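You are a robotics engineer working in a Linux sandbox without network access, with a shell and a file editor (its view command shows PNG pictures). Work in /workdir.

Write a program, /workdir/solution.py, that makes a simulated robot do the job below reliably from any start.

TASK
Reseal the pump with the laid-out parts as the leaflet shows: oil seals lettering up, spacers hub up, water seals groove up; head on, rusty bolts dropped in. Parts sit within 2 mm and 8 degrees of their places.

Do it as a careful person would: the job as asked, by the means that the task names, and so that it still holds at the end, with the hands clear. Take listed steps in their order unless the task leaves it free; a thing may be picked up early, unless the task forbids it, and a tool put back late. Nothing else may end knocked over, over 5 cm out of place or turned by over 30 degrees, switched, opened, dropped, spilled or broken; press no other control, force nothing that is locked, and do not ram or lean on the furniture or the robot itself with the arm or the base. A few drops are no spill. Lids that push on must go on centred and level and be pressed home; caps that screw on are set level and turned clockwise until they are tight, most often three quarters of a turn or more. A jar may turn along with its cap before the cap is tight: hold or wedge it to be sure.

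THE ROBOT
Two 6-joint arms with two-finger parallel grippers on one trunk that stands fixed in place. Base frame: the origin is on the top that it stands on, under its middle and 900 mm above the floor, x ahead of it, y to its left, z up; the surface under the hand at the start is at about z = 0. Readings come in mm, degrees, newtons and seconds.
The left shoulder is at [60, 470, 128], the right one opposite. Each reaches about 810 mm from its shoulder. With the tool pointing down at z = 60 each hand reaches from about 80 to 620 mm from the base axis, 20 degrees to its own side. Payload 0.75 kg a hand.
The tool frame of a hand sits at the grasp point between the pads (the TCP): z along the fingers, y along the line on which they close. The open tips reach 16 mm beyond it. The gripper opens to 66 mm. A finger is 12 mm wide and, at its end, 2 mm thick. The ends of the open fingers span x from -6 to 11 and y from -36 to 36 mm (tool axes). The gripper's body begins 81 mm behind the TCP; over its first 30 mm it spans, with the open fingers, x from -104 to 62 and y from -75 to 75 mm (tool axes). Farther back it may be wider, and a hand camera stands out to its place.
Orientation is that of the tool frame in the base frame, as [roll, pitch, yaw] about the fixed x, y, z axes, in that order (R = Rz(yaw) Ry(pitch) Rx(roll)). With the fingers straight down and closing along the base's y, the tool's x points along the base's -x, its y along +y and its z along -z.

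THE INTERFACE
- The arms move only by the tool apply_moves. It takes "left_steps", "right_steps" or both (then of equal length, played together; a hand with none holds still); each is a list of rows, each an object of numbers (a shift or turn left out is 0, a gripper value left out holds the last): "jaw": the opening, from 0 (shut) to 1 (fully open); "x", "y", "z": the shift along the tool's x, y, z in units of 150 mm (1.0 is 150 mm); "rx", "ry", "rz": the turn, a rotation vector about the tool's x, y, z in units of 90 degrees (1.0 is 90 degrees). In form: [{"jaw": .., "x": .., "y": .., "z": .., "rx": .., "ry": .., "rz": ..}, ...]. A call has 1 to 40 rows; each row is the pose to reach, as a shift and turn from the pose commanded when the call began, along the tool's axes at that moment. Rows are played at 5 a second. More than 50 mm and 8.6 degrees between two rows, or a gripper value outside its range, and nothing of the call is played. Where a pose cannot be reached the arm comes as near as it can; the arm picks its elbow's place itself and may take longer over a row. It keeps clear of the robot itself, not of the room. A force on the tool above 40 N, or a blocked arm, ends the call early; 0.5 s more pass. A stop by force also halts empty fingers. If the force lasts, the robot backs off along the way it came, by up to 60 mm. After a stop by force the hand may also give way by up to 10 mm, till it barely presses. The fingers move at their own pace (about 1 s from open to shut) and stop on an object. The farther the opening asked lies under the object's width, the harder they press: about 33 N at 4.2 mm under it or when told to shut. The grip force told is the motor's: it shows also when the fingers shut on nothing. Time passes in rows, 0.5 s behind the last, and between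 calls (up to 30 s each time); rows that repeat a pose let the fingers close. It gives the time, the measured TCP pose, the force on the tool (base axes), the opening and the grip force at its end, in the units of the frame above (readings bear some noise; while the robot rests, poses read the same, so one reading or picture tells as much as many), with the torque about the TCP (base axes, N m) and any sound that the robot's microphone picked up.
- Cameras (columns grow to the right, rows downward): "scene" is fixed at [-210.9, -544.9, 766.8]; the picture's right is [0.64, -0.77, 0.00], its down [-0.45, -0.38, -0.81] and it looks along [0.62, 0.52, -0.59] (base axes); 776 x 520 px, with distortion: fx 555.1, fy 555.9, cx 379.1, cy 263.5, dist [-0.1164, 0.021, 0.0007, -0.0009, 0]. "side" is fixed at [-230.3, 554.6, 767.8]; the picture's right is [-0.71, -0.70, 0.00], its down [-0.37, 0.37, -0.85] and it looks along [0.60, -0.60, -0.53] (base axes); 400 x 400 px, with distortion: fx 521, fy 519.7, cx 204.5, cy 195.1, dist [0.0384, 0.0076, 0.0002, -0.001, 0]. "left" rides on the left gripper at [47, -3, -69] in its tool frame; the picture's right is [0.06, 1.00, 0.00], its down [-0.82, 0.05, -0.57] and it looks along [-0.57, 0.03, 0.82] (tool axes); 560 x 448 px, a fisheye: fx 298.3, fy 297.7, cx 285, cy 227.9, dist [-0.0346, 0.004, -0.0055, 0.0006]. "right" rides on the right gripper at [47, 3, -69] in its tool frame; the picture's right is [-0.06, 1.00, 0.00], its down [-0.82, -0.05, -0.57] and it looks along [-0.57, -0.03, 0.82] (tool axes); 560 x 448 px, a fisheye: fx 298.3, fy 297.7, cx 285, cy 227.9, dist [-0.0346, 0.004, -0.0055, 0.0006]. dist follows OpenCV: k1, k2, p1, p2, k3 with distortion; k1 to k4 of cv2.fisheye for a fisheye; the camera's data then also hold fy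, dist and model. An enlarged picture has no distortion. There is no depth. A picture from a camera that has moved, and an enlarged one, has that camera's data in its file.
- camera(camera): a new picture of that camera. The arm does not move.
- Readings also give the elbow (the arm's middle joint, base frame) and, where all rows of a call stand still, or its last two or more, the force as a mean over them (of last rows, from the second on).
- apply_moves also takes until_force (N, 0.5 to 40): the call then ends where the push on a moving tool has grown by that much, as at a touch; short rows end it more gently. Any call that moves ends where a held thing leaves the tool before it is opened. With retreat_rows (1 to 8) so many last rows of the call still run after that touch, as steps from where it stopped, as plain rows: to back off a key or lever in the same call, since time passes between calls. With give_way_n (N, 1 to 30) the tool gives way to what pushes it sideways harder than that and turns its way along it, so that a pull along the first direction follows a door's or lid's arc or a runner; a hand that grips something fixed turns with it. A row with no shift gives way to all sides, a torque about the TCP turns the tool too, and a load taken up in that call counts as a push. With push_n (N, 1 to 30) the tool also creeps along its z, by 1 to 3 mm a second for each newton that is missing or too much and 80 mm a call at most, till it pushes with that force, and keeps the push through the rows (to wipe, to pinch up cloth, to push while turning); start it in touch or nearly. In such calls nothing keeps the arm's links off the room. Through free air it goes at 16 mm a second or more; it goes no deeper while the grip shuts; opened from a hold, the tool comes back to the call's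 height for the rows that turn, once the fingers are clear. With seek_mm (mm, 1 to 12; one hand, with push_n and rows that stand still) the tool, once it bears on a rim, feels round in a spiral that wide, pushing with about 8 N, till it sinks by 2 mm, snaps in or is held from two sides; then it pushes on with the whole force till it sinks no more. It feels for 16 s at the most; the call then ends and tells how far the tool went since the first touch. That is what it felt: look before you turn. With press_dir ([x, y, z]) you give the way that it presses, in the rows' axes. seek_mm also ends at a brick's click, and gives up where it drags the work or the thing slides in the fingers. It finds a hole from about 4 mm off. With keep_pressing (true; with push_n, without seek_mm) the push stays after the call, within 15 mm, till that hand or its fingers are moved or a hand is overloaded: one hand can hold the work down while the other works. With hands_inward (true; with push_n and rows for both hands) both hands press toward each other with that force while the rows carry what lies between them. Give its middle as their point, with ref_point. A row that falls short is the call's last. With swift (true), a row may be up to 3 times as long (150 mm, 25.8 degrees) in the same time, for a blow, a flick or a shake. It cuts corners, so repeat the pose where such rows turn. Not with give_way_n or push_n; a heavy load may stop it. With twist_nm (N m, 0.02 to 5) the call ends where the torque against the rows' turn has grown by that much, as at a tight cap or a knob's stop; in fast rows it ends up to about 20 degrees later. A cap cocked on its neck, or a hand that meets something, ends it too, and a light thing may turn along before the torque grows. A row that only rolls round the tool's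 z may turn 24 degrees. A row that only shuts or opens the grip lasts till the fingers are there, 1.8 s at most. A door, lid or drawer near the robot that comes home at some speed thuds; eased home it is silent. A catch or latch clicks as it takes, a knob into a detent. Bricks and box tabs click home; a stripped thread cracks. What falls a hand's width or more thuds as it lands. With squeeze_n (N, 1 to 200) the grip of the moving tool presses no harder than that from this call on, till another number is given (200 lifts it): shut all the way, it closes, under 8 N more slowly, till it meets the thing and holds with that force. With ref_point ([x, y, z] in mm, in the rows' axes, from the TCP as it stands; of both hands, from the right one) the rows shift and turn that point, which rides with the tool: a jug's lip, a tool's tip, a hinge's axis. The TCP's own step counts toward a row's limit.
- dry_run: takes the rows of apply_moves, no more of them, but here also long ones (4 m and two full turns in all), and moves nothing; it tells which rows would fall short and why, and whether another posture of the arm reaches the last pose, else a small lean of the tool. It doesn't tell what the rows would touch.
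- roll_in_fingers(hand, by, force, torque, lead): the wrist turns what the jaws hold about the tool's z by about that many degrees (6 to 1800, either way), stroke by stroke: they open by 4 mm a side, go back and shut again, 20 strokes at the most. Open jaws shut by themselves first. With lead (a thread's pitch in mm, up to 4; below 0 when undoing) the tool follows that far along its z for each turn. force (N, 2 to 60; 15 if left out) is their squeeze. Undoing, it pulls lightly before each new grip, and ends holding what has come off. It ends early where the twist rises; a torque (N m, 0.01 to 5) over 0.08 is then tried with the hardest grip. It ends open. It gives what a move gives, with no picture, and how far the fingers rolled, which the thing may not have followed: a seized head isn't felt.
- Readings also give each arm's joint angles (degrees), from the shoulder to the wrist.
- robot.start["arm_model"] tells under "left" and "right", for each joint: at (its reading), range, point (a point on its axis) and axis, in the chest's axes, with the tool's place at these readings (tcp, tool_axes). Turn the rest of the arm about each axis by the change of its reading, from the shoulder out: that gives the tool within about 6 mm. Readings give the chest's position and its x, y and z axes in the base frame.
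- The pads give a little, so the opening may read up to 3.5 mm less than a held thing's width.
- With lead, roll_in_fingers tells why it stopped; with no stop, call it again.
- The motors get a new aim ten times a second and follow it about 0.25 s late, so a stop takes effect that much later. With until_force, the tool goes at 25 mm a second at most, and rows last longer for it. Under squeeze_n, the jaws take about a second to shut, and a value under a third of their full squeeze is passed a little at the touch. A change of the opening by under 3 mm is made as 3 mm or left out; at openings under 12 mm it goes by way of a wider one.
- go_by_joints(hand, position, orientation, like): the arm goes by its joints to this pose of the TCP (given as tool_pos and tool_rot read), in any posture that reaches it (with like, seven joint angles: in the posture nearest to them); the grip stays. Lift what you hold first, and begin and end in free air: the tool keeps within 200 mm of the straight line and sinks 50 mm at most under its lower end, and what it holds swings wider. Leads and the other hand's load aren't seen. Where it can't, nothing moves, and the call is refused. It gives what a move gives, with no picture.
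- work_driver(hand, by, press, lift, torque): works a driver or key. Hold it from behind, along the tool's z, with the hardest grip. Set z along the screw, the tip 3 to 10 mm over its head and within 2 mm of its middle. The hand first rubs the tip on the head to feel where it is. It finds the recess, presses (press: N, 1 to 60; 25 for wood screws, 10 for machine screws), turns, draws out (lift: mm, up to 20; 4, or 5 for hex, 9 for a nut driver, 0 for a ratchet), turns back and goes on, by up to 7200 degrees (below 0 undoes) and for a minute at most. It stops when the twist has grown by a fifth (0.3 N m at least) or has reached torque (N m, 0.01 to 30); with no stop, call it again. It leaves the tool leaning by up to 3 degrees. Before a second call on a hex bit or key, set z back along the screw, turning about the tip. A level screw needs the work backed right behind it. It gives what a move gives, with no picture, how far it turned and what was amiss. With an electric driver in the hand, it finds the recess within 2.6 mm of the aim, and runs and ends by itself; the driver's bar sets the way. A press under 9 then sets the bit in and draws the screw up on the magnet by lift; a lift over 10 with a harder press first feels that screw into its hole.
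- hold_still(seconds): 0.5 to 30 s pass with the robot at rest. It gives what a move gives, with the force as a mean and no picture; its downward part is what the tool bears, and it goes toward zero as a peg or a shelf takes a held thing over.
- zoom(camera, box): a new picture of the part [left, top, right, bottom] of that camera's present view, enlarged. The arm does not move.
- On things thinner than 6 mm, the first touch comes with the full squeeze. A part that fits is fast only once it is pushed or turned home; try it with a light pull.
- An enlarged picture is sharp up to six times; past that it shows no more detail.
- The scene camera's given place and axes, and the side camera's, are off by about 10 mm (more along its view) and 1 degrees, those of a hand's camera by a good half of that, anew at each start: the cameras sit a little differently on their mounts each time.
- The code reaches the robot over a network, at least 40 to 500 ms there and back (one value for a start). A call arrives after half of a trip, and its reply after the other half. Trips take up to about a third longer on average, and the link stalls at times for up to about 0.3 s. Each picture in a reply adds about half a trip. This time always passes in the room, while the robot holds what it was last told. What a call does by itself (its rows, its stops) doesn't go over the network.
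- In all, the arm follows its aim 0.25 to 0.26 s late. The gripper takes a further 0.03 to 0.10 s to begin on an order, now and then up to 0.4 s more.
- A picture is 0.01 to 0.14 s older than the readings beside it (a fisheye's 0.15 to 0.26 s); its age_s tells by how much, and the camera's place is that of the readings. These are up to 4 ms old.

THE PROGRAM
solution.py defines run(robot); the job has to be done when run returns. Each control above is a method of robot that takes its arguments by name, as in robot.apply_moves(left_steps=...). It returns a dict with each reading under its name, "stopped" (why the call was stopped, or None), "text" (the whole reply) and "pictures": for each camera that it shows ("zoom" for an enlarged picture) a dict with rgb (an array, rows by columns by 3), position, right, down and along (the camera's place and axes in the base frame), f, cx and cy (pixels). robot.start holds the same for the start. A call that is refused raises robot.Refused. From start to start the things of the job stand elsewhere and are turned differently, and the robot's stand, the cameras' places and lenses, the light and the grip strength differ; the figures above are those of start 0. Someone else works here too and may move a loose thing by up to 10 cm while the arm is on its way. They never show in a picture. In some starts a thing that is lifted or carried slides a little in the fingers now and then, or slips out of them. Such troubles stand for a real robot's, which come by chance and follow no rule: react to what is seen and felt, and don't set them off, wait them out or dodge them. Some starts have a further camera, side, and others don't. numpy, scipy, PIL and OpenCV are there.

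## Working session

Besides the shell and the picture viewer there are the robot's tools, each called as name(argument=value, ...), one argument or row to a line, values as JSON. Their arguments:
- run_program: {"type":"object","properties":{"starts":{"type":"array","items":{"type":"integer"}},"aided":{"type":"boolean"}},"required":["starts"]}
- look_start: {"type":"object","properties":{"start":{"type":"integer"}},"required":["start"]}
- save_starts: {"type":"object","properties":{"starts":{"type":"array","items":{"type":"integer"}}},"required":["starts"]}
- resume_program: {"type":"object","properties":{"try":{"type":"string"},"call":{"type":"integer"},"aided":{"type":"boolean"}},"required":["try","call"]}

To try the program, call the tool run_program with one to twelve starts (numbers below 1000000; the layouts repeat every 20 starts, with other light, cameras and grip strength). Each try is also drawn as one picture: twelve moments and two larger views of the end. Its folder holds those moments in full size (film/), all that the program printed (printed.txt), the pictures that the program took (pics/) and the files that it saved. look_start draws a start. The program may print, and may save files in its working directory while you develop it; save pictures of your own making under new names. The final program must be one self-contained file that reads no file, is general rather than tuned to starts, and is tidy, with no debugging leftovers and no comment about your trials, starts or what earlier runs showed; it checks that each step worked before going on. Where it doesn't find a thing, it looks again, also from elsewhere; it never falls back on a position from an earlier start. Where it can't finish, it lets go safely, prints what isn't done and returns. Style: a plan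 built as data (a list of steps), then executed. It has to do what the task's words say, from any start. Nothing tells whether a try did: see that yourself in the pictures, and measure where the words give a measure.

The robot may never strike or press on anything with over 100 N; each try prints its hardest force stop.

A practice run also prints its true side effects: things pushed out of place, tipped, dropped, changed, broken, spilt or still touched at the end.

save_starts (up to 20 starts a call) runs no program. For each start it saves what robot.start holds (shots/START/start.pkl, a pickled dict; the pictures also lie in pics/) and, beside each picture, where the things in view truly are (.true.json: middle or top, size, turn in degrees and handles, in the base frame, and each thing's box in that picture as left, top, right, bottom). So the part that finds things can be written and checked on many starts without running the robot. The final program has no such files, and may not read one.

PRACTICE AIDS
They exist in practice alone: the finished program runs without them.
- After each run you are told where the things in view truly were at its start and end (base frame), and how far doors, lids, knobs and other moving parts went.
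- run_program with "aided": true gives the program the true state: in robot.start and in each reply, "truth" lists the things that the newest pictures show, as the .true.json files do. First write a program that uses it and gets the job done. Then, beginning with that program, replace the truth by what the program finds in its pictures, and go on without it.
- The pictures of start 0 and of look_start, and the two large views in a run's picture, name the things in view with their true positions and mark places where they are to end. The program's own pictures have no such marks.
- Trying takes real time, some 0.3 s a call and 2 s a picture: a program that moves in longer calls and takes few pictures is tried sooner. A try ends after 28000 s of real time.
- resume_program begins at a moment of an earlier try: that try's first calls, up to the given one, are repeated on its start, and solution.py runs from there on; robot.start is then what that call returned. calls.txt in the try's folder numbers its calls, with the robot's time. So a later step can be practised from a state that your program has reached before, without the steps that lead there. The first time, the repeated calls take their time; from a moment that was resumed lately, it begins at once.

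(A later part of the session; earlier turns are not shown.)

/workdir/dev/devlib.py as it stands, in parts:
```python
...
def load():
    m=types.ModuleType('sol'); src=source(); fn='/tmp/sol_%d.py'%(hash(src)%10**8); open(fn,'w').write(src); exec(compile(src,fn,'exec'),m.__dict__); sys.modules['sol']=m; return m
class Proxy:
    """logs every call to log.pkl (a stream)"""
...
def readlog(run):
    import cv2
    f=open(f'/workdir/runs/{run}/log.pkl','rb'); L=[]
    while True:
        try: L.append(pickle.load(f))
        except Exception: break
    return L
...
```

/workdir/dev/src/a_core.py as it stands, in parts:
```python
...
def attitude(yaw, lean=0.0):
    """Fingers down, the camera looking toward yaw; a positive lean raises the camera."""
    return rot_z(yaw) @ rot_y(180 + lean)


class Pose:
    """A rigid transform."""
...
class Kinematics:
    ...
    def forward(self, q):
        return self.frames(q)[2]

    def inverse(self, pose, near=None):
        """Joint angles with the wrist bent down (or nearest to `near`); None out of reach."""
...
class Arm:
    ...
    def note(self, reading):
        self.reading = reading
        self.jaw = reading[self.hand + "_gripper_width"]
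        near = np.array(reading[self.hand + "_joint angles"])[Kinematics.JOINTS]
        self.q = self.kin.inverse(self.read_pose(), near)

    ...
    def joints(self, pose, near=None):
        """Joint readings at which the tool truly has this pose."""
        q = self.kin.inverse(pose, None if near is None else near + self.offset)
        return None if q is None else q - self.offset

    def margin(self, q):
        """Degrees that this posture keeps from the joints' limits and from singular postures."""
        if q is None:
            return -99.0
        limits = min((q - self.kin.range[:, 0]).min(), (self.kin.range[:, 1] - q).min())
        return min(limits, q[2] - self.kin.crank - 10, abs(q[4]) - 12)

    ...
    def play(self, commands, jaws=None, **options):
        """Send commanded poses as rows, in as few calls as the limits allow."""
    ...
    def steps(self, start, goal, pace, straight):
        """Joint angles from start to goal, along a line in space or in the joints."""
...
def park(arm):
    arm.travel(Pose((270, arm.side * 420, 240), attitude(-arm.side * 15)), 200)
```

```bash
cd /workdir; cat runs/009_start0/out.txt; tail -n 52 runs/009_start1/out.txt
```

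```text
[1] time: 2.3
left_tool_pos: [389.7, 209.7, 158.0]
left_tool_rot: [-178.6, -1.1, 90.4]
left_ft_force: [11.7, -8.4, 1.7]
left_wrist_torque: [0.16, 0.18, 0.02]
left_gripper_width: 66.0
left_gripper_force: 0.1
left_joint angles: [38.3, 14.0, 0.0, 85.1, -0.1, 82.7, -51.3]
left_elbow: [161.9, 388.9, 405.0]
right_tool_pos: [312.3, -163.5, 245.3]
right_tool_rot: [-179.3, -0.6, -179.7]
right_ft_force: [-1.4, -0.3, -2.4]
right_wrist_torque: [0.25, -0.06, 0.03]
right_gripper_width: 66.0
right_gripper_force: 0.2
right_joint angles: [50.5, 8.2, 0.0, 76.4, 0.0, 96.4, 50.2]
right_elbow: [125.0, -392.1, 416.9]
chest position: [0.0, -0.2, 128.0]
chest axes: [[1.0, 0.0, 0.0], [0.0, 1.0, 0.0], [0.0, 0.0, 1.0]]
[1] lead [-0.05 -1.53 -0.16 -0.02 -0.09 -0.46]
[2] left hand would fall short: row 1 (row 1: the arm is stretched; short by 412.0 mm and 0.0 degrees; no clear posture reaches the last pose from here)
[3] cmd [2. 2. 2. 2. 2. 2.] lead [ 0.22 -0.09  0.04  0.17 -0.14  0.15] q [1.78 2.09 1.96 1.83 2.14 1.85]
[4] cmd [0. 0. 0. 0. 0. 0.] lead [-0.13 -1.22 -1.06  0.   -0.28 -0.36] q [ 0.13  1.22  1.06 -0.    0.28  0.36]
[5] cmd [-2. -2. -2. -2. -2. -2.] lead [-0.12 -1.33 -0.92 -0.03 -0.23 -0.09] q [-1.88 -0.67 -1.08 -1.97 -1.77 -1.91]
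[6] cmd [0. 0. 0. 0. 0. 0.] lead [ 0.44  0.07 -0.36  0.14  0.32  0.42] q [-0.44 -0.07  0.36 -0.14 -0.32 -0.42]
[7] hold 1 [ 0.41  0.02 -0.39  0.16  0.25  0.49]
[8] hold 3 [ 0.37 -0.   -0.56  0.18  0.3   0.44]
[9] cmd [0.1  0.28 0.2  0.02 0.08 0.04] lead [ 0.18 -0.22 -0.29  0.22  0.03 -0.01] q [-0.08  0.5   0.49 -0.2   0.05  0.05]
[10] cmd [0.2  0.56 0.4  0.05 0.16 0.08] lead [ 0.21 -0.11 -0.12  0.2   0.09 -0.04] q [-0.01  0.67  0.52 -0.15  0.07  0.12]
[11] cmd [0.3  0.84 0.6  0.07 0.24 0.12] lead [ 0.22 -0.43 -0.05  0.06 -0.12  0.22] q [ 0.08  1.27  0.65  0.01  0.36 -0.1 ]
[12] cmd [0.4  1.12 0.8  0.1  0.32 0.16] lead [ 0.12 -0.45  0.09  0.04 -0.03 -0.05] q [0.28 1.57 0.71 0.05 0.35 0.21]
[13] cmd [0.5  1.4  1.   0.12 0.4  0.2 ] lead [ 0.11 -0.33  0.04  0.11  0.04 -0.12] q [0.39 1.73 0.96 0.01 0.36 0.32]
[14] cmd [0.4  1.12 0.8  0.1  0.32 0.16] lead [ 0.04 -0.67 -0.18  0.03 -0.05 -0.14] q [0.36 1.79 0.98 0.07 0.37 0.3 ]
[15] cmd [0.3  0.84 0.6  0.07 0.24 0.12] lead [-0.07 -0.98 -0.35 -0.07 -0.06 -0.07] q [0.37 1.82 0.95 0.14 0.3  0.19]
[16] cmd [0.2  0.56 0.4  0.05 0.16 0.08] lead [-0.18 -1.21 -0.63  0.01  0.19 -0.13] q [ 0.38  1.77  1.03  0.03 -0.03  0.21]
[17] cmd [0.1  0.28 0.2  0.02 0.08 0.04] lead [-0.19 -1.49 -0.67 -0.02  0.09  0.03] q [ 0.29  1.77  0.87  0.04 -0.01  0.01]
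[18] cmd [0. 0. 0. 0. 0. 0.] lead [-0.21 -1.74 -0.76  0.02 -0.06  0.06] q [ 0.21  1.74  0.76 -0.02  0.06 -0.06]
[19] cmd [-0.1  -0.28 -0.2  -0.02 -0.08 -0.04] lead [-0.14 -1.73 -0.75  0.01 -0.14  0.1 ] q [ 0.04  1.45  0.55 -0.04  0.06 -0.14]
[20] cmd [-0.2  -0.56 -0.4  -0.05 -0.16 -0.08] lead [-0.08 -1.75 -0.78 -0.   -0.15  0.02] q [-0.12  1.19  0.38 -0.05 -0.01 -0.1 ]
[21] cmd [-0.3  -0.84 -0.6  -0.07 -0.24 -0.12] lead [-0.19 -1.83 -0.78 -0.07 -0.21  0.08] q [-0.11  0.99  0.18  0.   -0.03 -0.2 ]
[22] cmd [-0.4  -1.12 -0.8  -0.1  -0.32 -0.16] lead [-0.16 -1.9  -0.48 -0.04 -0.28  0.07] q [-0.24  0.78 -0.32 -0.05 -0.04 -0.23]
[23] cmd [-0.5  -1.4  -1.   -0.12 -0.4  -0.2 ] lead [-0.05 -1.8  -0.61 -0.09 -0.03  0.04] q [-0.45  0.4  -0.39 -0.03 -0.37 -0.24]
[24] cmd [-0.5  -1.4  -1.   -0.02 -0.4  -0.2 ] lead [-0.04 -1.71 -0.66 -0.01  0.07  0.06] q [-0.46  0.31 -0.34 -0.01 -0.47 -0.26]
[25] cmd [-0.5  -1.4  -1.    0.08 -0.4  -0.2 ] lead [-0.03 -1.72 -0.59  0.09  0.01  0.07] q [-0.47  0.32 -0.41 -0.01 -0.41 -0.27]
[26] cmd [-0.5  -1.4  -1.    0.18 -0.4  -0.2 ] lead [-0.06 -1.66 -0.62  0.25  0.06  0.03] q [-0.44  0.26 -0.38 -0.07 -0.46 -0.23]
[27] cmd [-0.5  -1.4  -1.    0.28 -0.4  -0.2 ] lead [-0.02 -1.67 -0.5   0.27  0.01 -0.02] q [-0.48  0.27 -0.5   0.01 -0.41 -0.18]
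[28] cmd [-0.5  -1.4  -1.    0.38 -0.4  -0.2 ] lead [-0.05 -1.64 -0.48  0.44  0.03 -0.06] q [-0.45  0.24 -0.52 -0.06 -0.43 -0.14]
[29] cmd [-0.5  -1.4  -1.    0.48 -0.4  -0.2 ] lead [-0.02 -1.62 -0.42  0.17 -0.01  0.01] q [-0.48  0.22 -0.58  0.31 -0.39 -0.21]
[30] cmd [-0.5  -1.4  -1.    0.58 -0.4  -0.2 ] lead [-0.05 -1.56 -0.43  0.33  0.02 -0.03] q [-0.45  0.16 -0.57  0.25 -0.42 -0.17]
[31] cmd [-0.5  -1.4  -1.    0.38 -0.4  -0.2 ] lead [-0.07 -1.54 -0.34  0.14 -0.09 -0.05] q [-0.43  0.14 -0.66  0.24 -0.31 -0.15]
[32] cmd [-0.5  -1.4  -1.    0.18 -0.4  -0.2 ] lead [-0.03 -1.51 -0.33 -0.14 -0.07  0.01] q [-0.47  0.11 -0.67  0.32 -0.33 -0.21]
[33] cmd [-0.5  -1.4  -1.    0.08 -0.4  -0.2 ] lead [-0.06 -1.45 -0.36 -0.18 -0.03 -0.03] q [-0.44  0.05 -0.64  0.26 -0.37 -0.17]
[34] cmd [-0.5  -1.4  -1.   -0.02 -0.4  -0.2 ] lead [-0.05 -1.49 -0.28 -0.28 -0.06 -0.02] q [-0.45  0.09 -0.72  0.26 -0.34 -0.18]
[35] cmd [-0.5  -1.4  -1.   -0.12 -0.4  -0.2 ] lead [-0.08 -1.43 -0.33 -0.32  0.    0.04] q [-0.42  0.03 -0.67  0.2  -0.4  -0.24]
[36] cmd [-0.5  -1.4  -1.   -0.12 -0.3  -0.2 ] lead [ 0.   -1.39 -0.35  0.24  0.15  0.05] q [-0.5  -0.01 -0.65 -0.36 -0.45 -0.25]
[37] cmd [-0.5  -1.4  -1.   -0.12 -0.2  -0.2 ] lead [-0.03 -1.45 -0.26  0.12  0.07 -0.07] q [-0.47  0.05 -0.74 -0.24 -0.27 -0.13]
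[38] cmd [-0.5  -1.4  -1.   -0.12 -0.1  -0.2 ] lead [-0.03 -1.39 -0.29  0.12  0.13 -0.06] q [-0.47 -0.01 -0.71 -0.24 -0.23 -0.14]
[39] cmd [-0.5  -1.4  -1.   -0.12  0.   -0.2 ] lead [-0.03 -1.39 -0.27  0.12  0.22 -0.06] q [-0.47 -0.01 -0.73 -0.24 -0.22 -0.14]
[40] cmd [-0.5  -1.4  -1.   -0.12  0.1  -0.2 ] lead [-0.01 -1.34 -0.3   0.12  0.3  -0.05] q [-0.49 -0.06 -0.7  -0.24 -0.2  -0.15]
[41] cmd [-0.5  -1.4  -1.   -0.12  0.2  -0.2 ] lead [-0.02 -1.33 -0.3   0.12  0.38 -0.06] q [-0.48 -0.07 -0.7  -0.24 -0.18 -0.14]
[42] cmd [-0.5  -1.4  -1.   -0.12  0.3  -0.2 ] lead [-0.04 -1.3  -0.32  0.11 -0.03  0.03] q [-0.46 -0.1  -0.68 -0.23  0.33 -0.23]
[43] cmd [-0.5  -1.4  -1.   -0.12  0.1  -0.2 ] lead [ 0.01 -1.27 -0.41  0.07  0.12  0.08] q [-0.51 -0.13 -0.59 -0.19 -0.02 -0.28]
[44] cmd [-0.5  -1.4  -1.   -0.12 -0.1  -0.2 ] lead [-0.02 -1.22 -0.49  0.14  0.02  0.04] q [-0.48 -0.18 -0.51 -0.26 -0.12 -0.24]
[45] cmd [-0.5  -1.4  -1.   -0.12 -0.2  -0.2 ] lead [-0.02 -1.21 -0.46  0.14 -0.11  0.04] q [-0.48 -0.19 -0.54 -0.26 -0.09 -0.24]
[46] cmd [-0.5  -1.4  -1.   -0.12 -0.3  -0.2 ] lead [-0.02 -1.24 -0.39  0.14 -0.26  0.04] q [-0.48 -0.16 -0.61 -0.26 -0.04 -0.24]
[47] cmd [-0.5  -1.4  -1.   -0.12 -0.4  -0.2 ] lead [-0.04 -1.16 -0.44  0.12 -0.24  0.03] q [-0.46 -0.24 -0.56 -0.24 -0.16 -0.23]
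[48] dither [ 0.1  -0.92 -0.42  0.03 -0.08  0.29]
[49] cmd [2. 2. 2. 2. 2. 2.] lead [ 0.29 -0.43 -0.21  0.18  0.59  0.45] q [1.71 2.43 2.21 1.82 1.41 1.55]
[50] dither [-0.14 -0.93 -0.52  0.22  0.13 -0.38]
[51] cmd [2. 2. 2. 2. 2. 2.] lead [ 0.09 -0.04 -0.31 -0.01  0.44  0.08] q [1.91 2.04 2.31 2.01 1.56 1.92]
chest axes: [[1.0, 0.0, 0.0], [0.0, 1.0, 0.0], [0.0, 0.0, 1.0]]
[1] lead [-0.18 -1.56 -0.01  0.11 -0.05 -0.41]
[2] left hand would fall short: row 1 (row 1: the arm is stretched; short by 413.0 mm and 0.0 degrees; no clear posture reaches the last pose from here)
[3] cmd [2. 2. 2. 2. 2. 2.] lead [ 0.09 -0.14 -0.32  0.21  0.36  0.03] q [1.91 2.14 2.32 1.79 1.64 1.97]
[4] cmd [0. 0. 0. 0. 0. 0.] lead [-0.28 -1.66 -0.9   0.05 -0.28 -0.12] q [ 0.28  1.66  0.9  -0.05  0.28  0.12]
[5] cmd [-2. -2. -2. -2. -2. -2.] lead [-0.21 -1.63 -0.93 -0.04 -0.28 -0.17] q [-1.79 -0.37 -1.07 -1.96 -1.72 -1.83]
[6] cmd [0. 0. 0. 0. 0. 0.] lead [ 0.12 -0.08 -0.4   0.24  0.3   0.29] q [-0.12  0.08  0.4  -0.24 -0.3  -0.29]
[7] hold 1 [ 0.14 -0.1  -0.45  0.18  0.29  0.32]
[8] hold 3 [ 0.06 -0.15 -0.51  0.19  0.25  0.24]
[9] cmd [0.1  0.28 0.2  0.02 0.08 0.04] lead [ 0.01  0.01 -0.39  0.23  0.39  0.12] q [ 0.09  0.27  0.59 -0.21 -0.31 -0.08]
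[10] cmd [0.2  0.56 0.4  0.05 0.16 0.08] lead [ 0.12 -0.24 -0.29 -0.    0.29  0.2 ] q [ 0.08  0.8   0.69  0.05 -0.13 -0.12]
[11] cmd [0.3  0.84 0.6  0.07 0.24 0.12] lead [ 0.08 -0.09 -0.44  0.07  0.42 -0.01] q [ 0.22  0.93  1.04  0.01 -0.18  0.13]
[12] cmd [0.4  1.12 0.8  0.1  0.32 0.16] lead [ 0.04 -0.01 -0.44  0.06  0.55 -0.01] q [ 0.36  1.13  1.24  0.04 -0.23  0.17]
[13] cmd [0.5  1.4  1.   0.12 0.4  0.2 ] lead [ 0.09 -0.23 -0.59  0.05  0.49 -0.04] q [ 0.41  1.63  1.59  0.07 -0.09  0.24]
[14] cmd [0.4  1.12 0.8  0.1  0.32 0.16] lead [-0.03 -0.6  -0.71  0.06  0.12 -0.12] q [0.43 1.72 1.51 0.04 0.2  0.28]
[15] cmd [0.3  0.84 0.6  0.07 0.24 0.12] lead [-0.13 -0.81 -0.98  0.02  0.19 -0.14] q [0.43 1.65 1.58 0.05 0.05 0.26]
[16] cmd [0.2  0.56 0.4  0.05 0.16 0.08] lead [-0.1  -1.07 -0.83 -0.03  0.02 -0.04] q [0.3  1.63 1.23 0.08 0.14 0.12]
[17] cmd [0.1  0.28 0.2  0.02 0.08 0.04] lead [-0.13 -1.34 -0.94 -0.06 -0.02  0.09] q [ 0.23  1.62  1.14  0.09  0.1  -0.05]
[18] cmd [0. 0. 0. 0. 0. 0.] lead [-0.09 -1.66 -0.71  0.01 -0.04  0.19] q [ 0.09  1.66  0.71 -0.01  0.04 -0.19]
[19] cmd [-0.1  -0.28 -0.2  -0.02 -0.08 -0.04] lead [-0.09 -1.61 -0.86 -0.07 -0.09  0.06] q [-0.01  1.33  0.66  0.04  0.01 -0.1 ]
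[20] cmd [-0.2  -0.56 -0.4  -0.05 -0.16 -0.08] lead [ 0.01 -1.77 -0.72 -0.08 -0.13  0.22] q [-0.21  1.21  0.32  0.03 -0.03 -0.3 ]
[21] cmd [-0.3  -0.84 -0.6  -0.07 -0.24 -0.12] lead [-0.05 -1.73 -0.77  0.17 -0.01 -0.1 ] q [-0.25  0.89  0.17 -0.24 -0.23 -0.02]
[22] cmd [-0.4  -1.12 -0.8  -0.1  -0.32 -0.16] lead [-0.09 -1.73 -0.69  0.08 -0.09 -0.08] q [-0.31  0.61 -0.11 -0.18 -0.23 -0.08]
[23] cmd [-0.5  -1.4  -1.   -0.12 -0.4  -0.2 ] lead [-0.12 -1.74 -0.85  0.08 -0.12 -0.05] q [-0.38  0.34 -0.15 -0.2  -0.28 -0.15]
[24] cmd [-0.5  -1.4  -1.   -0.02 -0.4  -0.2 ] lead [-0.09 -1.71 -0.64  0.17 -0.21 -0.02] q [-0.41  0.31 -0.36 -0.19 -0.19 -0.18]
[25] cmd [-0.5  -1.4  -1.    0.08 -0.4  -0.2 ] lead [-0.13 -1.67 -0.61  0.33 -0.2  -0.06] q [-0.37  0.27 -0.39 -0.25 -0.2  -0.14]
[26] cmd [-0.5  -1.4  -1.    0.18 -0.4  -0.2 ] lead [-0.07 -1.63 -0.65  0.35 -0.14  0.01] q [-0.43  0.23 -0.35 -0.17 -0.26 -0.21]
[27] cmd [-0.5  -1.4  -1.    0.28 -0.4  -0.2 ] lead [-0.11 -1.64 -0.57  0.05  0.09  0.02] q [-0.39  0.24 -0.43  0.23 -0.49 -0.22]
[28] cmd [-0.5  -1.4  -1.    0.38 -0.4  -0.2 ] lead [-0.08 -1.5  -0.63  0.13  0.16  0.05] q [-0.42  0.1  -0.37  0.25 -0.56 -0.25]
[29] cmd [-0.5  -1.4  -1.    0.48 -0.4  -0.2 ] lead [-0.07 -1.49 -0.61  0.23  0.12  0.06] q [-0.43  0.09 -0.39  0.25 -0.52 -0.26]
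[30] cmd [-0.5  -1.4  -1.    0.58 -0.4  -0.2 ] lead [-0.07 -1.48 -0.58  0.33  0.09  0.06] q [-0.43  0.08 -0.42  0.25 -0.49 -0.26]
[31] cmd [-0.5  -1.4  -1.    0.38 -0.4  -0.2 ] lead [-0.08 -1.45 -0.58  0.2   0.14  0.04] q [-0.42  0.05 -0.42  0.18 -0.54 -0.24]
[32] cmd [-0.5  -1.4  -1.    0.18 -0.4  -0.2 ] lead [-0.05 -1.4  -0.61 -0.07  0.04  0.08] q [-0.45  0.   -0.39  0.25 -0.44 -0.28]
[33] cmd [-0.5  -1.4  -1.    0.08 -0.4  -0.2 ] lead [-0.04 -1.41 -0.54 -0.17 -0.02  0.09] q [-0.46  0.01 -0.46  0.25 -0.38 -0.29]
[34] cmd [-0.5  -1.4  -1.   -0.02 -0.4  -0.2 ] lead [-0.07 -1.39 -0.52 -0.27 -0.07  0.06] q [-0.43 -0.01 -0.48  0.25 -0.33 -0.26]
[35] cmd [-0.5  -1.4  -1.   -0.12 -0.4  -0.2 ] lead [-0.08 -1.37 -0.55 -0.02  0.06  0.  ] q [-0.42 -0.03 -0.45 -0.1  -0.46 -0.2 ]
[36] cmd [-0.5  -1.4  -1.   -0.12 -0.3  -0.2 ] lead [-0.07 -1.38 -0.5  -0.02  0.11  0.01] q [-0.43 -0.02 -0.5  -0.1  -0.41 -0.21]
[37] cmd [-0.5  -1.4  -1.   -0.12 -0.2  -0.2 ] lead [-0.1  -1.32 -0.54  0.04  0.28 -0.03] q [-0.4  -0.08 -0.46 -0.16 -0.48 -0.17]
[38] cmd [-0.5  -1.4  -1.   -0.12 -0.1  -0.2 ] lead [-0.11 -1.32 -0.46  0.04  0.3  -0.04] q [-0.39 -0.08 -0.54 -0.16 -0.4  -0.16]
[39] cmd [-0.5  -1.4  -1.   -0.12  0.   -0.2 ] lead [-0.11 -1.29 -0.5   0.04  0.41 -0.03] q [-0.39 -0.11 -0.5  -0.16 -0.41 -0.17]
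[40] cmd [-0.5  -1.4  -1.   -0.12  0.1  -0.2 ] lead [-0.09 -1.21 -0.55  0.03 -0.02 -0.01] q [-0.41 -0.19 -0.45 -0.15  0.12 -0.19]
[41] cmd [-0.5  -1.4  -1.   -0.12  0.2  -0.2 ] lead [-0.09 -1.21 -0.54  0.03  0.07 -0.01] q [-0.41 -0.19 -0.46 -0.15  0.13 -0.19]
[42] cmd [-0.5  -1.4  -1.   -0.12  0.3  -0.2 ] lead [-0.08 -1.22 -0.48  0.03  0.12  0.  ] q [-0.42 -0.18 -0.52 -0.15  0.18 -0.2 ]
[43] cmd [-0.5  -1.4  -1.   -0.12  0.1  -0.2 ] lead [-0.04 -1.18 -0.53 -0.05 -0.02  0.05] q [-0.46 -0.22 -0.47 -0.07  0.12 -0.25]
[44] cmd [-0.5  -1.4  -1.   -0.12 -0.1  -0.2 ] lead [-0.01 -1.2  -0.5  -0.05 -0.22  0.08] q [-0.49 -0.2  -0.5  -0.07  0.12 -0.28]
[45] cmd [-0.5  -1.4  -1.   -0.12 -0.2  -0.2 ] lead [-0.04 -1.15 -0.52  0.01 -0.27  0.05] q [-0.46 -0.25 -0.48 -0.13  0.07 -0.25]
[46] cmd [-0.5  -1.4  -1.   -0.12 -0.3  -0.2 ] lead [-0.05 -1.16 -0.49  0.01 -0.39  0.04] q [-0.45 -0.24 -0.51 -0.13  0.09 -0.24]
[47] cmd [-0.5  -1.4  -1.   -0.12 -0.4  -0.2 ] lead [-0.04 -1.2  -0.4   0.01 -0.54  0.04] q [-0.46 -0.2  -0.6  -0.13  0.14 -0.24]
[48] dither [-0.06 -0.76 -0.43  0.14  0.07  0.12]
[49] cmd [2. 2. 2. 2. 2. 2.] lead [ 0.16 -0.32  0.05  0.09  0.15  0.21] q [1.84 2.32 1.95 1.91 1.85 1.79]
[50] dither [-0.09 -0.7  -0.66  0.09  0.01 -0.01]
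[51] cmd [2. 2. 2. 2. 2. 2.] lead [ 0.06 -0.06 -0.27  0.27  0.3  -0.1 ] q [1.94 2.06 2.27 1.73 1.7  2.1 ]
```

```bash
cd /workdir; cat > /tmp/a.py <<'E'
import sys; sys.path.insert(0,'/workdir/dev')
from devlib import *
for run in ('009_start0','009_start1'):
  L=readlog(run)
  for n,(name,k,r) in enumerate(L):
    if 'left_tool_pos' in r and 6<=n<48: print(n,r['time'],r['left_tool_pos'],r['left_tool_rot'],r['left_joint angles'],r['left_elbow'],r['left_wrist_torque'],'|',r['right_tool_pos'],r['right_tool_rot'])
E
python /tmp/a.py | cut -c1-200 | head -64
```

```text
6 9.1 [391.9, 213.2, 168.6] [179.9, -0.1, 90.0] [37.8, 12.4, 0.0, 85.3, -0.2, 82.3, -52.2] [157.1, 394.9, 407.9] [-0.08, -0.33, -0.03] | [312.3, -163.5, 245.5] [-179.3, -0.6, -179.7]
7 10.9 [391.6, 213.3, 168.1] [-180.0, -0.2, 89.9] [37.8, 12.4, 0.0, 85.4, -0.2, 82.3, -52.2] [157.1, 394.9, 407.9] [-0.08, -0.29, -0.01] | [312.3, -163.5, 245.5] [-179.3, -0.6, -179.7]
8 14.8 [391.0, 213.4, 167.1] [-179.9, -0.3, 89.9] [37.9, 12.4, 0.0, 85.5, -0.2, 82.4, -52.2] [157.1, 394.9, 407.9] [-0.07, -0.25, -0.01] | [312.3, -163.5, 245.6] [-179.2, -0.6, -179.7]
9 16.1 [389.3, 212.2, 163.8] [-179.3, -0.8, 90.1] [38.2, 12.9, 0.0, 85.5, -0.2, 82.7, -51.8] [157.9, 393.2, 406.9] [-0.23, -0.2, 0.0] | [312.2, -163.5, 245.6] [-179.2, -0.6, -179.7]
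10 17.3 [388.8, 211.7, 162.4] [-179.1, -0.9, 90.1] [38.3, 13.1, 0.0, 85.5, -0.2, 82.7, -51.7] [159.1, 392.0, 406.9] [-0.18, -0.15, -0.02] | [312.2, -163.5, 245.6] [-179.2, -0.6, -179.7]
11 18.5 [387.1, 211.5, 157.4] [-178.2, -1.4, 89.8] [38.3, 13.7, 0.0, 85.6, 0.0, 83.0, -51.9] [161.0, 390.0, 405.1] [0.05, 0.08, 0.02] | [312.2, -163.5, 245.6] [-179.2, -0.6, -179.7]
12 19.7 [386.0, 210.3, 154.9] [-177.9, -1.6, 89.9] [38.6, 14.0, 0.0, 85.6, 0.0, 83.0, -51.6] [161.9, 389.0, 405.0] [-0.09, -0.02, 0.0] | [312.2, -163.5, 245.6] [-179.2, -0.6, -179.7]
13 20.9 [384.8, 210.5, 152.5] [-177.6, -1.9, 89.9] [38.6, 14.2, 0.0, 85.9, 0.0, 83.0, -51.5] [162.0, 387.8, 404.0] [0.15, 0.22, 0.01] | [312.2, -163.6, 245.6] [-179.2, -0.6, -179.7]
14 22.2 [384.7, 210.5, 152.0] [-177.5, -1.9, 89.9] [38.6, 14.2, 0.0, 85.9, 0.0, 83.0, -51.5] [163.1, 388.1, 404.0] [0.29, 0.19, -0.01] | [312.2, -163.5, 245.6] [-179.2, -0.6, -179.7]
15 23.4 [384.8, 210.0, 151.9] [-177.5, -1.8, 89.8] [38.6, 14.2, 0.0, 86.0, 0.1, 82.9, -51.6] [163.1, 388.1, 404.0] [0.27, 0.19, 0.02] | [312.2, -163.5, 245.6] [-179.2, -0.6, -179.7]
16 24.6 [385.6, 209.8, 151.8] [-177.8, -1.7, 89.8] [38.6, 14.2, 0.0, 86.0, 0.0, 82.6, -51.6] [163.1, 388.1, 404.0] [0.17, 0.28, 0.06] | [312.2, -163.5, 245.6] [-179.2, -0.6, -179.7]
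17 25.8 [386.5, 209.9, 152.6] [-177.9, -1.6, 89.7] [38.6, 14.2, 0.0, 85.9, 0.0, 82.6, -51.7] [163.1, 388.1, 404.0] [-0.23, -0.16, 0.06] | [312.2, -163.5, 245.6] [-179.2, -0.6, -179.7]
18 27.0 [387.2, 210.4, 153.4] [-178.0, -1.6, 89.7] [38.4, 14.1, 0.0, 85.8, 0.0, 82.7, -51.9] [163.0, 388.9, 404.0] [-0.01, 0.11, -0.02] | [312.2, -163.5, 245.6] [-179.2, -0.6, -179.7]
19 28.2 [388.6, 210.9, 156.6] [-178.4, -1.3, 89.8] [38.3, 13.9, 0.0, 85.5, 0.0, 82.7, -52.0] [162.2, 389.9, 404.9] [0.11, 0.03, 0.0] | [312.2, -163.5, 245.6] [-179.2, -0.6, -179.7]
20 29.4 [390.0, 211.3, 159.3] [-178.8, -1.0, 90.0] [38.1, 13.6, 0.0, 85.3, -0.1, 82.7, -51.9] [161.1, 390.8, 406.1] [0.17, 0.08, -0.03] | [312.2, -163.6, 245.6] [-179.2, -0.6, -179.7]
21 30.6 [390.5, 210.6, 161.8] [-179.1, -0.7, 89.9] [38.1, 13.4, 0.0, 85.2, -0.1, 82.6, -52.0] [160.1, 391.0, 405.8] [0.14, 0.08, 0.03] | [312.2, -163.6, 245.6] [-179.2, -0.6, -179.7]
22 31.8 [392.8, 210.3, 165.9] [-179.7, -0.3, 90.0] [38.0, 13.2, 0.0, 84.7, -0.1, 82.6, -52.0] [160.0, 392.1, 407.1] [-0.03, -0.19, -0.03] | [312.2, -163.5, 245.7] [-179.2, -0.6, -179.7]
23 33.0 [394.6, 210.7, 169.1] [179.7, 0.2, 90.2] [37.8, 12.8, 0.0, 84.6, -0.1, 82.3, -52.1] [158.1, 393.9, 407.1] [0.17, 0.11, -0.04] | [312.2, -163.5, 245.7] [-179.2, -0.6, -179.7]
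24 34.2 [394.7, 210.7, 169.5] [179.6, 0.3, 90.2] [37.8, 12.8, 0.0, 84.6, -0.1, 82.2, -52.1] [158.1, 393.9, 407.1] [0.15, 0.04, -0.05] | [312.1, -163.5, 245.7] [-179.2, -0.6, -179.7]
25 35.4 [394.8, 210.7, 169.8] [179.6, 0.3, 90.2] [37.8, 12.7, 0.0, 84.6, 0.0, 82.2, -52.0] [158.0, 394.0, 407.9] [0.17, 0.08, -0.02] | [312.1, -163.6, 245.7] [-179.2, -0.6, -179.7]
26 36.6 [394.8, 210.7, 170.1] [179.5, 0.3, 90.2] [37.8, 12.7, 0.0, 84.5, 0.0, 82.2, -52.0] [158.0, 394.0, 407.9] [0.13, 0.05, -0.03] | [312.1, -163.6, 245.7] [-179.2, -0.6, -179.7]
27 37.9 [395.1, 210.5, 170.6] [179.5, 0.4, 90.3] [37.8, 12.6, 0.0, 84.5, 0.0, 82.2, -52.0] [158.0, 394.0, 407.9] [-0.07, -0.19, -0.04] | [312.1, -163.6, 245.7] [-179.2, -0.6, -179.7]
28 39.1 [395.2, 210.4, 171.0] [179.4, 0.4, 90.3] [37.8, 12.6, 0.0, 84.4, 0.0, 82.2, -52.0] [158.0, 394.0, 407.9] [-0.05, -0.24, -0.05] | [312.1, -163.6, 245.7] [-179.2, -0.6, -179.7]
29 40.3 [394.6, 209.5, 171.4] [179.6, 0.7, 90.3] [37.8, 12.6, 0.0, 84.4, 0.2, 82.3, -52.0] [158.0, 394.0, 407.9] [-0.1, -0.33, 0.02] | [312.1, -163.5, 245.7] [-179.2, -0.6, -179.7]
30 41.5 [394.6, 209.5, 171.8] [179.5, 0.7, 90.3] [37.8, 12.6, 0.0, 84.3, 0.2, 82.3, -52.0] [158.0, 394.0, 407.9] [-0.13, -0.32, -0.03] | [312.1, -163.6, 245.7] [-179.2, -0.6, -179.7]
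31 42.8 [394.5, 209.4, 172.4] [179.5, 0.7, 90.3] [37.8, 12.6, 0.0, 84.3, 0.2, 82.3, -52.0] [156.9, 394.0, 408.1] [0.0, -0.19, 0.01] | [312.1, -163.5, 245.7] [-179.2, -0.6, -179.7]
32 44.0 [394.6, 209.4, 172.7] [179.5, 0.8, 90.3] [37.8, 12.5, 0.0, 84.3, 0.2, 82.3, -52.0] [157.0, 395.0, 408.0] [0.08, 0.22, 0.04] | [312.1, -163.5, 245.7] [-179.2, -0.6, -179.7]
33 45.4 [394.6, 209.4, 173.0] [179.4, 0.8, 90.3] [37.8, 12.5, 0.0, 84.3, 0.2, 82.3, -52.0] [157.0, 395.0, 408.0] [0.03, 0.16, 0.03] | [312.1, -163.5, 245.6] [-179.2, -0.6, -179.7]
34 46.6 [394.8, 209.3, 173.1] [179.4, 0.8, 90.3] [37.8, 12.5, 0.0, 84.3, 0.2, 82.3, -52.0] [157.0, 395.0, 408.0] [0.15, 0.32, 0.01] | [312.1, -163.5, 245.6] [-179.2, -0.6, -179.7]
35 47.8 [394.8, 209.3, 173.3] [179.3, 0.8, 90.2] [37.8, 12.5, 0.0, 84.3, 0.2, 82.2, -52.1] [157.0, 395.0, 408.0] [0.07, 0.17, -0.01] | [312.1, -163.5, 245.6] [-179.2, -0.6, -179.7]
36 49.0 [396.4, 211.3, 173.5] [178.9, 0.4, 90.2] [37.8, 12.4, 0.0, 84.3, -0.4, 82.2, -52.0] [157.0, 395.0, 408.0] [-0.21, -0.11, -0.01] | [312.1, -163.5, 245.6] [-179.2, -0.6, -179.7]
37 50.2 [395.8, 210.9, 173.5] [179.1, 0.4, 90.3] [37.8, 12.4, 0.0, 84.3, -0.3, 82.4, -52.0] [157.0, 395.0, 408.0] [-0.06, -0.33, -0.02] | [312.1, -163.5, 245.6] [-179.2, -0.6, -179.7]
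38 51.4 [395.6, 211.1, 173.8] [179.1, 0.4, 90.3] [37.8, 12.4, 0.0, 84.3, -0.3, 82.4, -52.0] [157.0, 395.0, 408.0] [-0.1, -0.3, -0.01] | [312.1, -163.5, 245.6] [-179.2, -0.6, -179.7]
39 52.6 [395.6, 211.1, 173.9] [179.1, 0.4, 90.3] [37.8, 12.4, 0.0, 84.3, -0.3, 82.4, -52.0] [157.0, 395.0, 408.0] [-0.07, -0.26, 0.01] | [312.1, -163.5, 245.6] [-179.2, -0.6, -179.7]
40 53.9 [395.5, 211.3, 174.1] [179.1, 0.4, 90.3] [37.8, 12.3, 0.0, 84.3, -0.3, 82.5, -52.0] [157.0, 395.0, 408.0] [-0.06, -0.26, -0.03] | [312.1, -163.5, 245.6] [-179.2, -0.6, -179.7]
41 55.0 [395.4, 211.3, 174.2] [179.1, 0.4, 90.3] [37.8, 12.3, 0.0, 84.3, -0.3, 82.5, -52.0] [157.0, 395.0, 408.0] [-0.06, -0.22, 0.01] | [312.1, -163.5, 245.6] [-179.2, -0.6, -179.7]
42 56.2 [393.8, 212.3, 174.3] [179.5, 0.1, 90.2] [37.8, 12.3, 0.0, 84.3, -0.2, 82.9, -52.0] [157.0, 395.0, 408.0] [-0.12, -0.32, 0.01] | [312.1, -163.5, 245.6] [-179.2, -0.6, -179.7]
43 57.4 [394.6, 212.0, 174.0] [179.3, 0.3, 90.2] [37.8, 12.3, 0.0, 84.4, -0.3, 82.6, -52.0] [156.0, 395.0, 409.0] [0.09, 0.24, 0.03] | [312.1, -163.5, 245.6] [-179.2, -0.6, -179.7]
44 58.6 [394.6, 212.0, 174.0] [179.2, 0.3, 90.2] [37.8, 12.3, 0.0, 84.4, -0.3, 82.6, -52.0] [156.0, 395.0, 409.0] [0.06, 0.2, 0.02] | [312.1, -163.5, 245.6] [-179.2, -0.6, -179.7]
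45 59.8 [394.6, 212.0, 174.2] [179.2, 0.3, 90.2] [37.8, 12.2, 0.0, 84.4, -0.3, 82.6, -52.0] [156.0, 395.0, 409.0] [0.05, 0.22, 0.03] | [312.1, -163.5, 245.6] [-179.2, -0.6, -179.7]
46 60.9 [394.7, 211.9, 174.4] [179.2, 0.3, 90.2] [37.8, 12.2, 0.0, 84.4, -0.3, 82.6, -52.0] [156.0, 395.0, 409.0] [-0.12, -0.01, 0.0] | [312.1, -163.5, 245.6] [-179.2, -0.6, -179.7]
47 62.1 [394.7, 211.7, 174.7] [179.1, 0.4, 90.2] [37.8, 12.2, 0.0, 84.3, -0.3, 82.6, -52.0] [156.0, 395.0, 409.0] [0.07, 0.15, 0.01] | [312.1, -163.5, 245.6] [-179.2, -0.6, -179.7]
6 8.2 [390.6, 211.7, 167.3] [-180.0, -0.3, 89.8] [38.2, 12.5, 0.0, 85.3, -0.3, 82.4, -52.1] [157.0, 394.2, 408.0] [0.08, -0.09, -0.01] | [338.0, -101.5, 245.2] [-179.2, -0.4, -179.7]
7 9.9 [390.4, 211.8, 166.9] [-179.9, -0.3, 89.8] [38.2, 12.5, 0.0, 85.4, -0.2, 82.4, -52.1] [157.0, 394.2, 408.0] [0.03, -0.08, -0.03] | [338.1, -101.4, 245.2] [-179.2, -0.4, -179.7]
8 13.5 [389.8, 211.6, 166.3] [-179.8, -0.4, 89.8] [38.2, 12.5, 0.0, 85.5, -0.2, 82.4, -52.1] [157.0, 394.2, 408.0] [0.0, -0.09, -0.06] | [338.1, -101.4, 245.4] [-179.2, -0.4, -179.7]
9 14.6 [389.1, 210.8, 165.0] [-179.7, -0.5, 89.8] [38.3, 12.7, 0.0, 85.5, -0.2, 82.4, -51.9] [156.9, 392.8, 408.0] [-0.18, -0.18, 0.0] | [338.1, -101.3, 245.4] [-179.2, -0.4, -179.7]
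10 15.7 [388.0, 210.6, 160.6] [-178.9, -0.8, 89.8] [38.3, 13.2, 0.0, 85.7, 0.0, 82.5, -51.9] [159.0, 392.0, 407.0] [-0.22, -0.15, 0.01] | [338.1, -101.3, 245.4] [-179.2, -0.4, -179.7]
11 16.7 [386.5, 210.7, 157.9] [-178.6, -1.1, 89.9] [38.5, 13.3, 0.0, 86.0, 0.0, 82.5, -51.7] [160.0, 391.0, 405.7] [-0.17, -0.15, -0.01] | [338.1, -101.3, 245.4] [-179.2, -0.4, -179.7]
12 17.8 [385.3, 210.2, 155.4] [-178.3, -1.3, 89.8] [38.6, 13.6, 0.0, 86.1, 0.0, 82.5, -51.6] [159.9, 389.9, 405.9] [-0.14, -0.11, 0.02] | [338.1, -101.3, 245.4] [-179.2, -0.4, -179.7]
13 18.8 [383.6, 211.0, 150.0] [-177.5, -1.9, 89.8] [38.7, 14.1, 0.0, 86.5, 0.0, 82.6, -51.6] [161.9, 388.0, 405.0] [-0.2, -0.25, -0.02] | [338.1, -101.3, 245.4] [-179.2, -0.4, -179.7]
14 19.9 [383.1, 211.3, 149.9] [-177.3, -2.1, 89.8] [38.7, 14.1, 0.0, 86.5, 0.0, 82.8, -51.5] [161.9, 388.0, 405.0] [0.23, 0.15, 0.02] | [338.1, -101.3, 245.4] [-179.2, -0.4, -179.7]
15 20.9 [383.2, 211.2, 150.0] [-177.4, -2.0, 89.8] [38.7, 14.1, 0.0, 86.5, 0.0, 82.8, -51.5] [161.9, 388.0, 405.0] [0.16, 0.23, 0.0] | [338.2, -101.3, 245.4] [-179.2, -0.4, -179.7]
16 22.0 [384.7, 211.1, 151.9] [-177.6, -1.8, 89.8] [38.5, 14.1, 0.0, 86.1, 0.1, 82.8, -51.8] [161.9, 388.9, 405.2] [0.23, 0.17, 0.0] | [338.2, -101.3, 245.4] [-179.2, -0.4, -179.7]
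17 23.1 [385.4, 211.1, 152.4] [-177.7, -1.7, 89.7] [38.5, 14.1, 0.0, 86.0, 0.0, 82.8, -51.8] [161.9, 388.9, 405.2] [0.06, 0.23, 0.02] | [338.2, -101.2, 245.4] [-179.2, -0.4, -179.7]
18 24.1 [387.9, 210.9, 154.2] [-178.1, -1.5, 89.7] [38.3, 14.0, 0.0, 85.7, 0.0, 82.7, -52.0] [161.9, 388.9, 405.2] [0.19, 0.1, 0.04] | [338.2, -101.2, 245.4] [-179.2, -0.4, -179.7]
19 25.2 [388.4, 211.2, 156.9] [-178.4, -1.2, 89.9] [38.2, 13.7, 0.0, 85.7, 0.0, 82.6, -51.9] [161.1, 389.9, 404.9] [0.13, 0.01, 0.0] | [338.2, -101.2, 245.4] [-179.2, -0.4, -179.7]
20 26.2 [390.5, 211.4, 159.5] [-178.8, -0.9, 89.9] [38.1, 13.6, 0.0, 85.3, 0.0, 82.6, -52.0] [161.1, 390.9, 405.8] [-0.01, -0.17, 0.03] | [338.2, -101.2, 245.4] [-179.2, -0.4, -179.7]
21 27.3 [392.2, 211.7, 162.6] [-179.5, -0.7, 90.2] [38.0, 13.3, 0.0, 85.1, -0.2, 82.5, -51.8] [160.0, 392.1, 405.9] [0.1, 0.3, 0.0] | [338.2, -101.2, 245.4] [-179.2, -0.4, -179.7]
22 28.3 [393.1, 211.2, 166.1] [-179.9, -0.3, 90.2] [38.0, 13.0, 0.0, 84.9, -0.2, 82.4, -51.8] [159.0, 393.1, 407.1] [-0.02, -0.18, -0.02] | [338.2, -101.2, 245.4] [-179.2, -0.4, -179.7]
23 29.4 [393.6, 211.6, 168.3] [179.8, -0.1, 90.2] [37.9, 12.7, 0.0, 84.8, -0.2, 82.4, -51.9] [158.1, 394.1, 408.1] [0.14, -0.01, 0.03] | [338.2, -101.2, 245.4] [-179.2, -0.4, -179.7]
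24 30.4 [394.1, 211.4, 169.6] [179.7, 0.0, 90.2] [37.8, 12.7, 0.0, 84.6, -0.2, 82.4, -51.9] [158.1, 394.1, 408.1] [0.0, -0.17, 0.0] | [338.2, -101.2, 245.4] [-179.2, -0.4, -179.7]
25 31.5 [394.2, 211.3, 170.0] [179.6, 0.0, 90.2] [37.8, 12.7, 0.0, 84.6, -0.2, 82.4, -51.9] [158.1, 394.1, 408.1] [0.0, -0.16, 0.01] | [338.2, -101.2, 245.3] [-179.2, -0.4, -179.7]
26 32.5 [394.3, 211.4, 170.1] [179.6, 0.1, 90.2] [37.8, 12.7, 0.0, 84.6, -0.2, 82.4, -51.9] [158.1, 394.1, 408.1] [-0.03, -0.16, -0.01] | [338.2, -101.2, 245.3] [-179.2, -0.4, -179.7]
27 33.6 [394.2, 209.4, 170.5] [179.6, 0.6, 90.2] [37.8, 12.6, 0.0, 84.5, 0.2, 82.2, -52.0] [158.1, 394.1, 408.1] [0.22, 0.14, 0.09] | [338.2, -101.2, 245.3] [-179.2, -0.4, -179.7]
```

```bash
cd /workdir; cat > solution.py <<'E'
import sys; sys.path.insert(0,'/workdir/dev')
from devlib import *
S=load()
from sol import vec,UP,Pose,attitude,pose_at,unit,norm
from scipy.spatial.transform import Rotation
def run(robot):
    r=Proxy(robot); arms=[S.Arm(r,h) for h in S.HANDS]; a,R=arms
    S.park(R)
    rng=np.random.default_rng(int(abs(robot.start['left_tool_pos'][0])*10))
    def lead(): return a.kin.inverse(a.command,a.q)-a.q
    def sync(g):
        a.note(r.go_by_joints(hand='left',position=g.p.tolist(),orientation=Rotation.from_matrix(g.rot).as_euler('xyz',degrees=True).tolist(),like=a.reading['left_joint angles'])); a.command=g
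    sync(Pose((390,210,170),attitude(-90,0)))
    D=[]
    def to(q,tag,pace=35,rest=1):
        qa=a.kin.inverse(a.command,a.q); q0=a.q.copy()
        a.play([a.kin.forward(v) for v in a.steps(qa,q,pace,False)+[q]*rest]); D.append((tag,q0,q,a.q.copy(),a.reading['time'],np.array(a.reading['left_tool_pos']))); pickle.dump(D,open('D.pkl','wb'))
    k=0
    while k<16:
        g=Pose((rng.uniform(200,520),rng.uniform(-100,120),rng.uniform(110,150)),attitude(rng.uniform(-180,180),rng.choice([0,0,-30,-45,30]))) if k%3 else Pose((390,rng.uniform(130,340),rng.uniform(160,190)),attitude(rng.uniform(-180,180),rng.choice([0,0,45])))
        q=a.joints(g)
        if a.margin(q)<5 or abs(q[5]-a.q[5])>140: continue
        k+=1; to(q,'far'); s=rng.choice([-1,1],6)
        to(q+2.5*s,'step',6); to(q,'step',6)
    to(a.joints(Pose((390,210,170),attitude(-90,0))),'far')
    sag=vec(0,-0.87,-0.47,0,0,0); B=vec(.2,.75,.4,0,0,0)
    for f in (0,0,0.4,0.4,-0.4,-0.4,0.8,0.8,-0.8,-0.8,1.1,1.1,-1.1,-1.1,0,0.6,-0.6,0.2,-0.2):
        to(a.q+sag+f*B,('creep',f),25,7)
    for j in (1,1,1,-1,-1,-1,1,1,1):
        to(a.q+sag+j*vec(0,1.4,0,0,0,0),('down',j),3,1)
    q=a.q+sag
    for j in list(range(1,15))+list(range(13,-5,-1)):
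        to(q+0.05*j*vec(0,0,0,1,1,0),('wrist',j),0.05,1)
E
```

```text
(no output)
```

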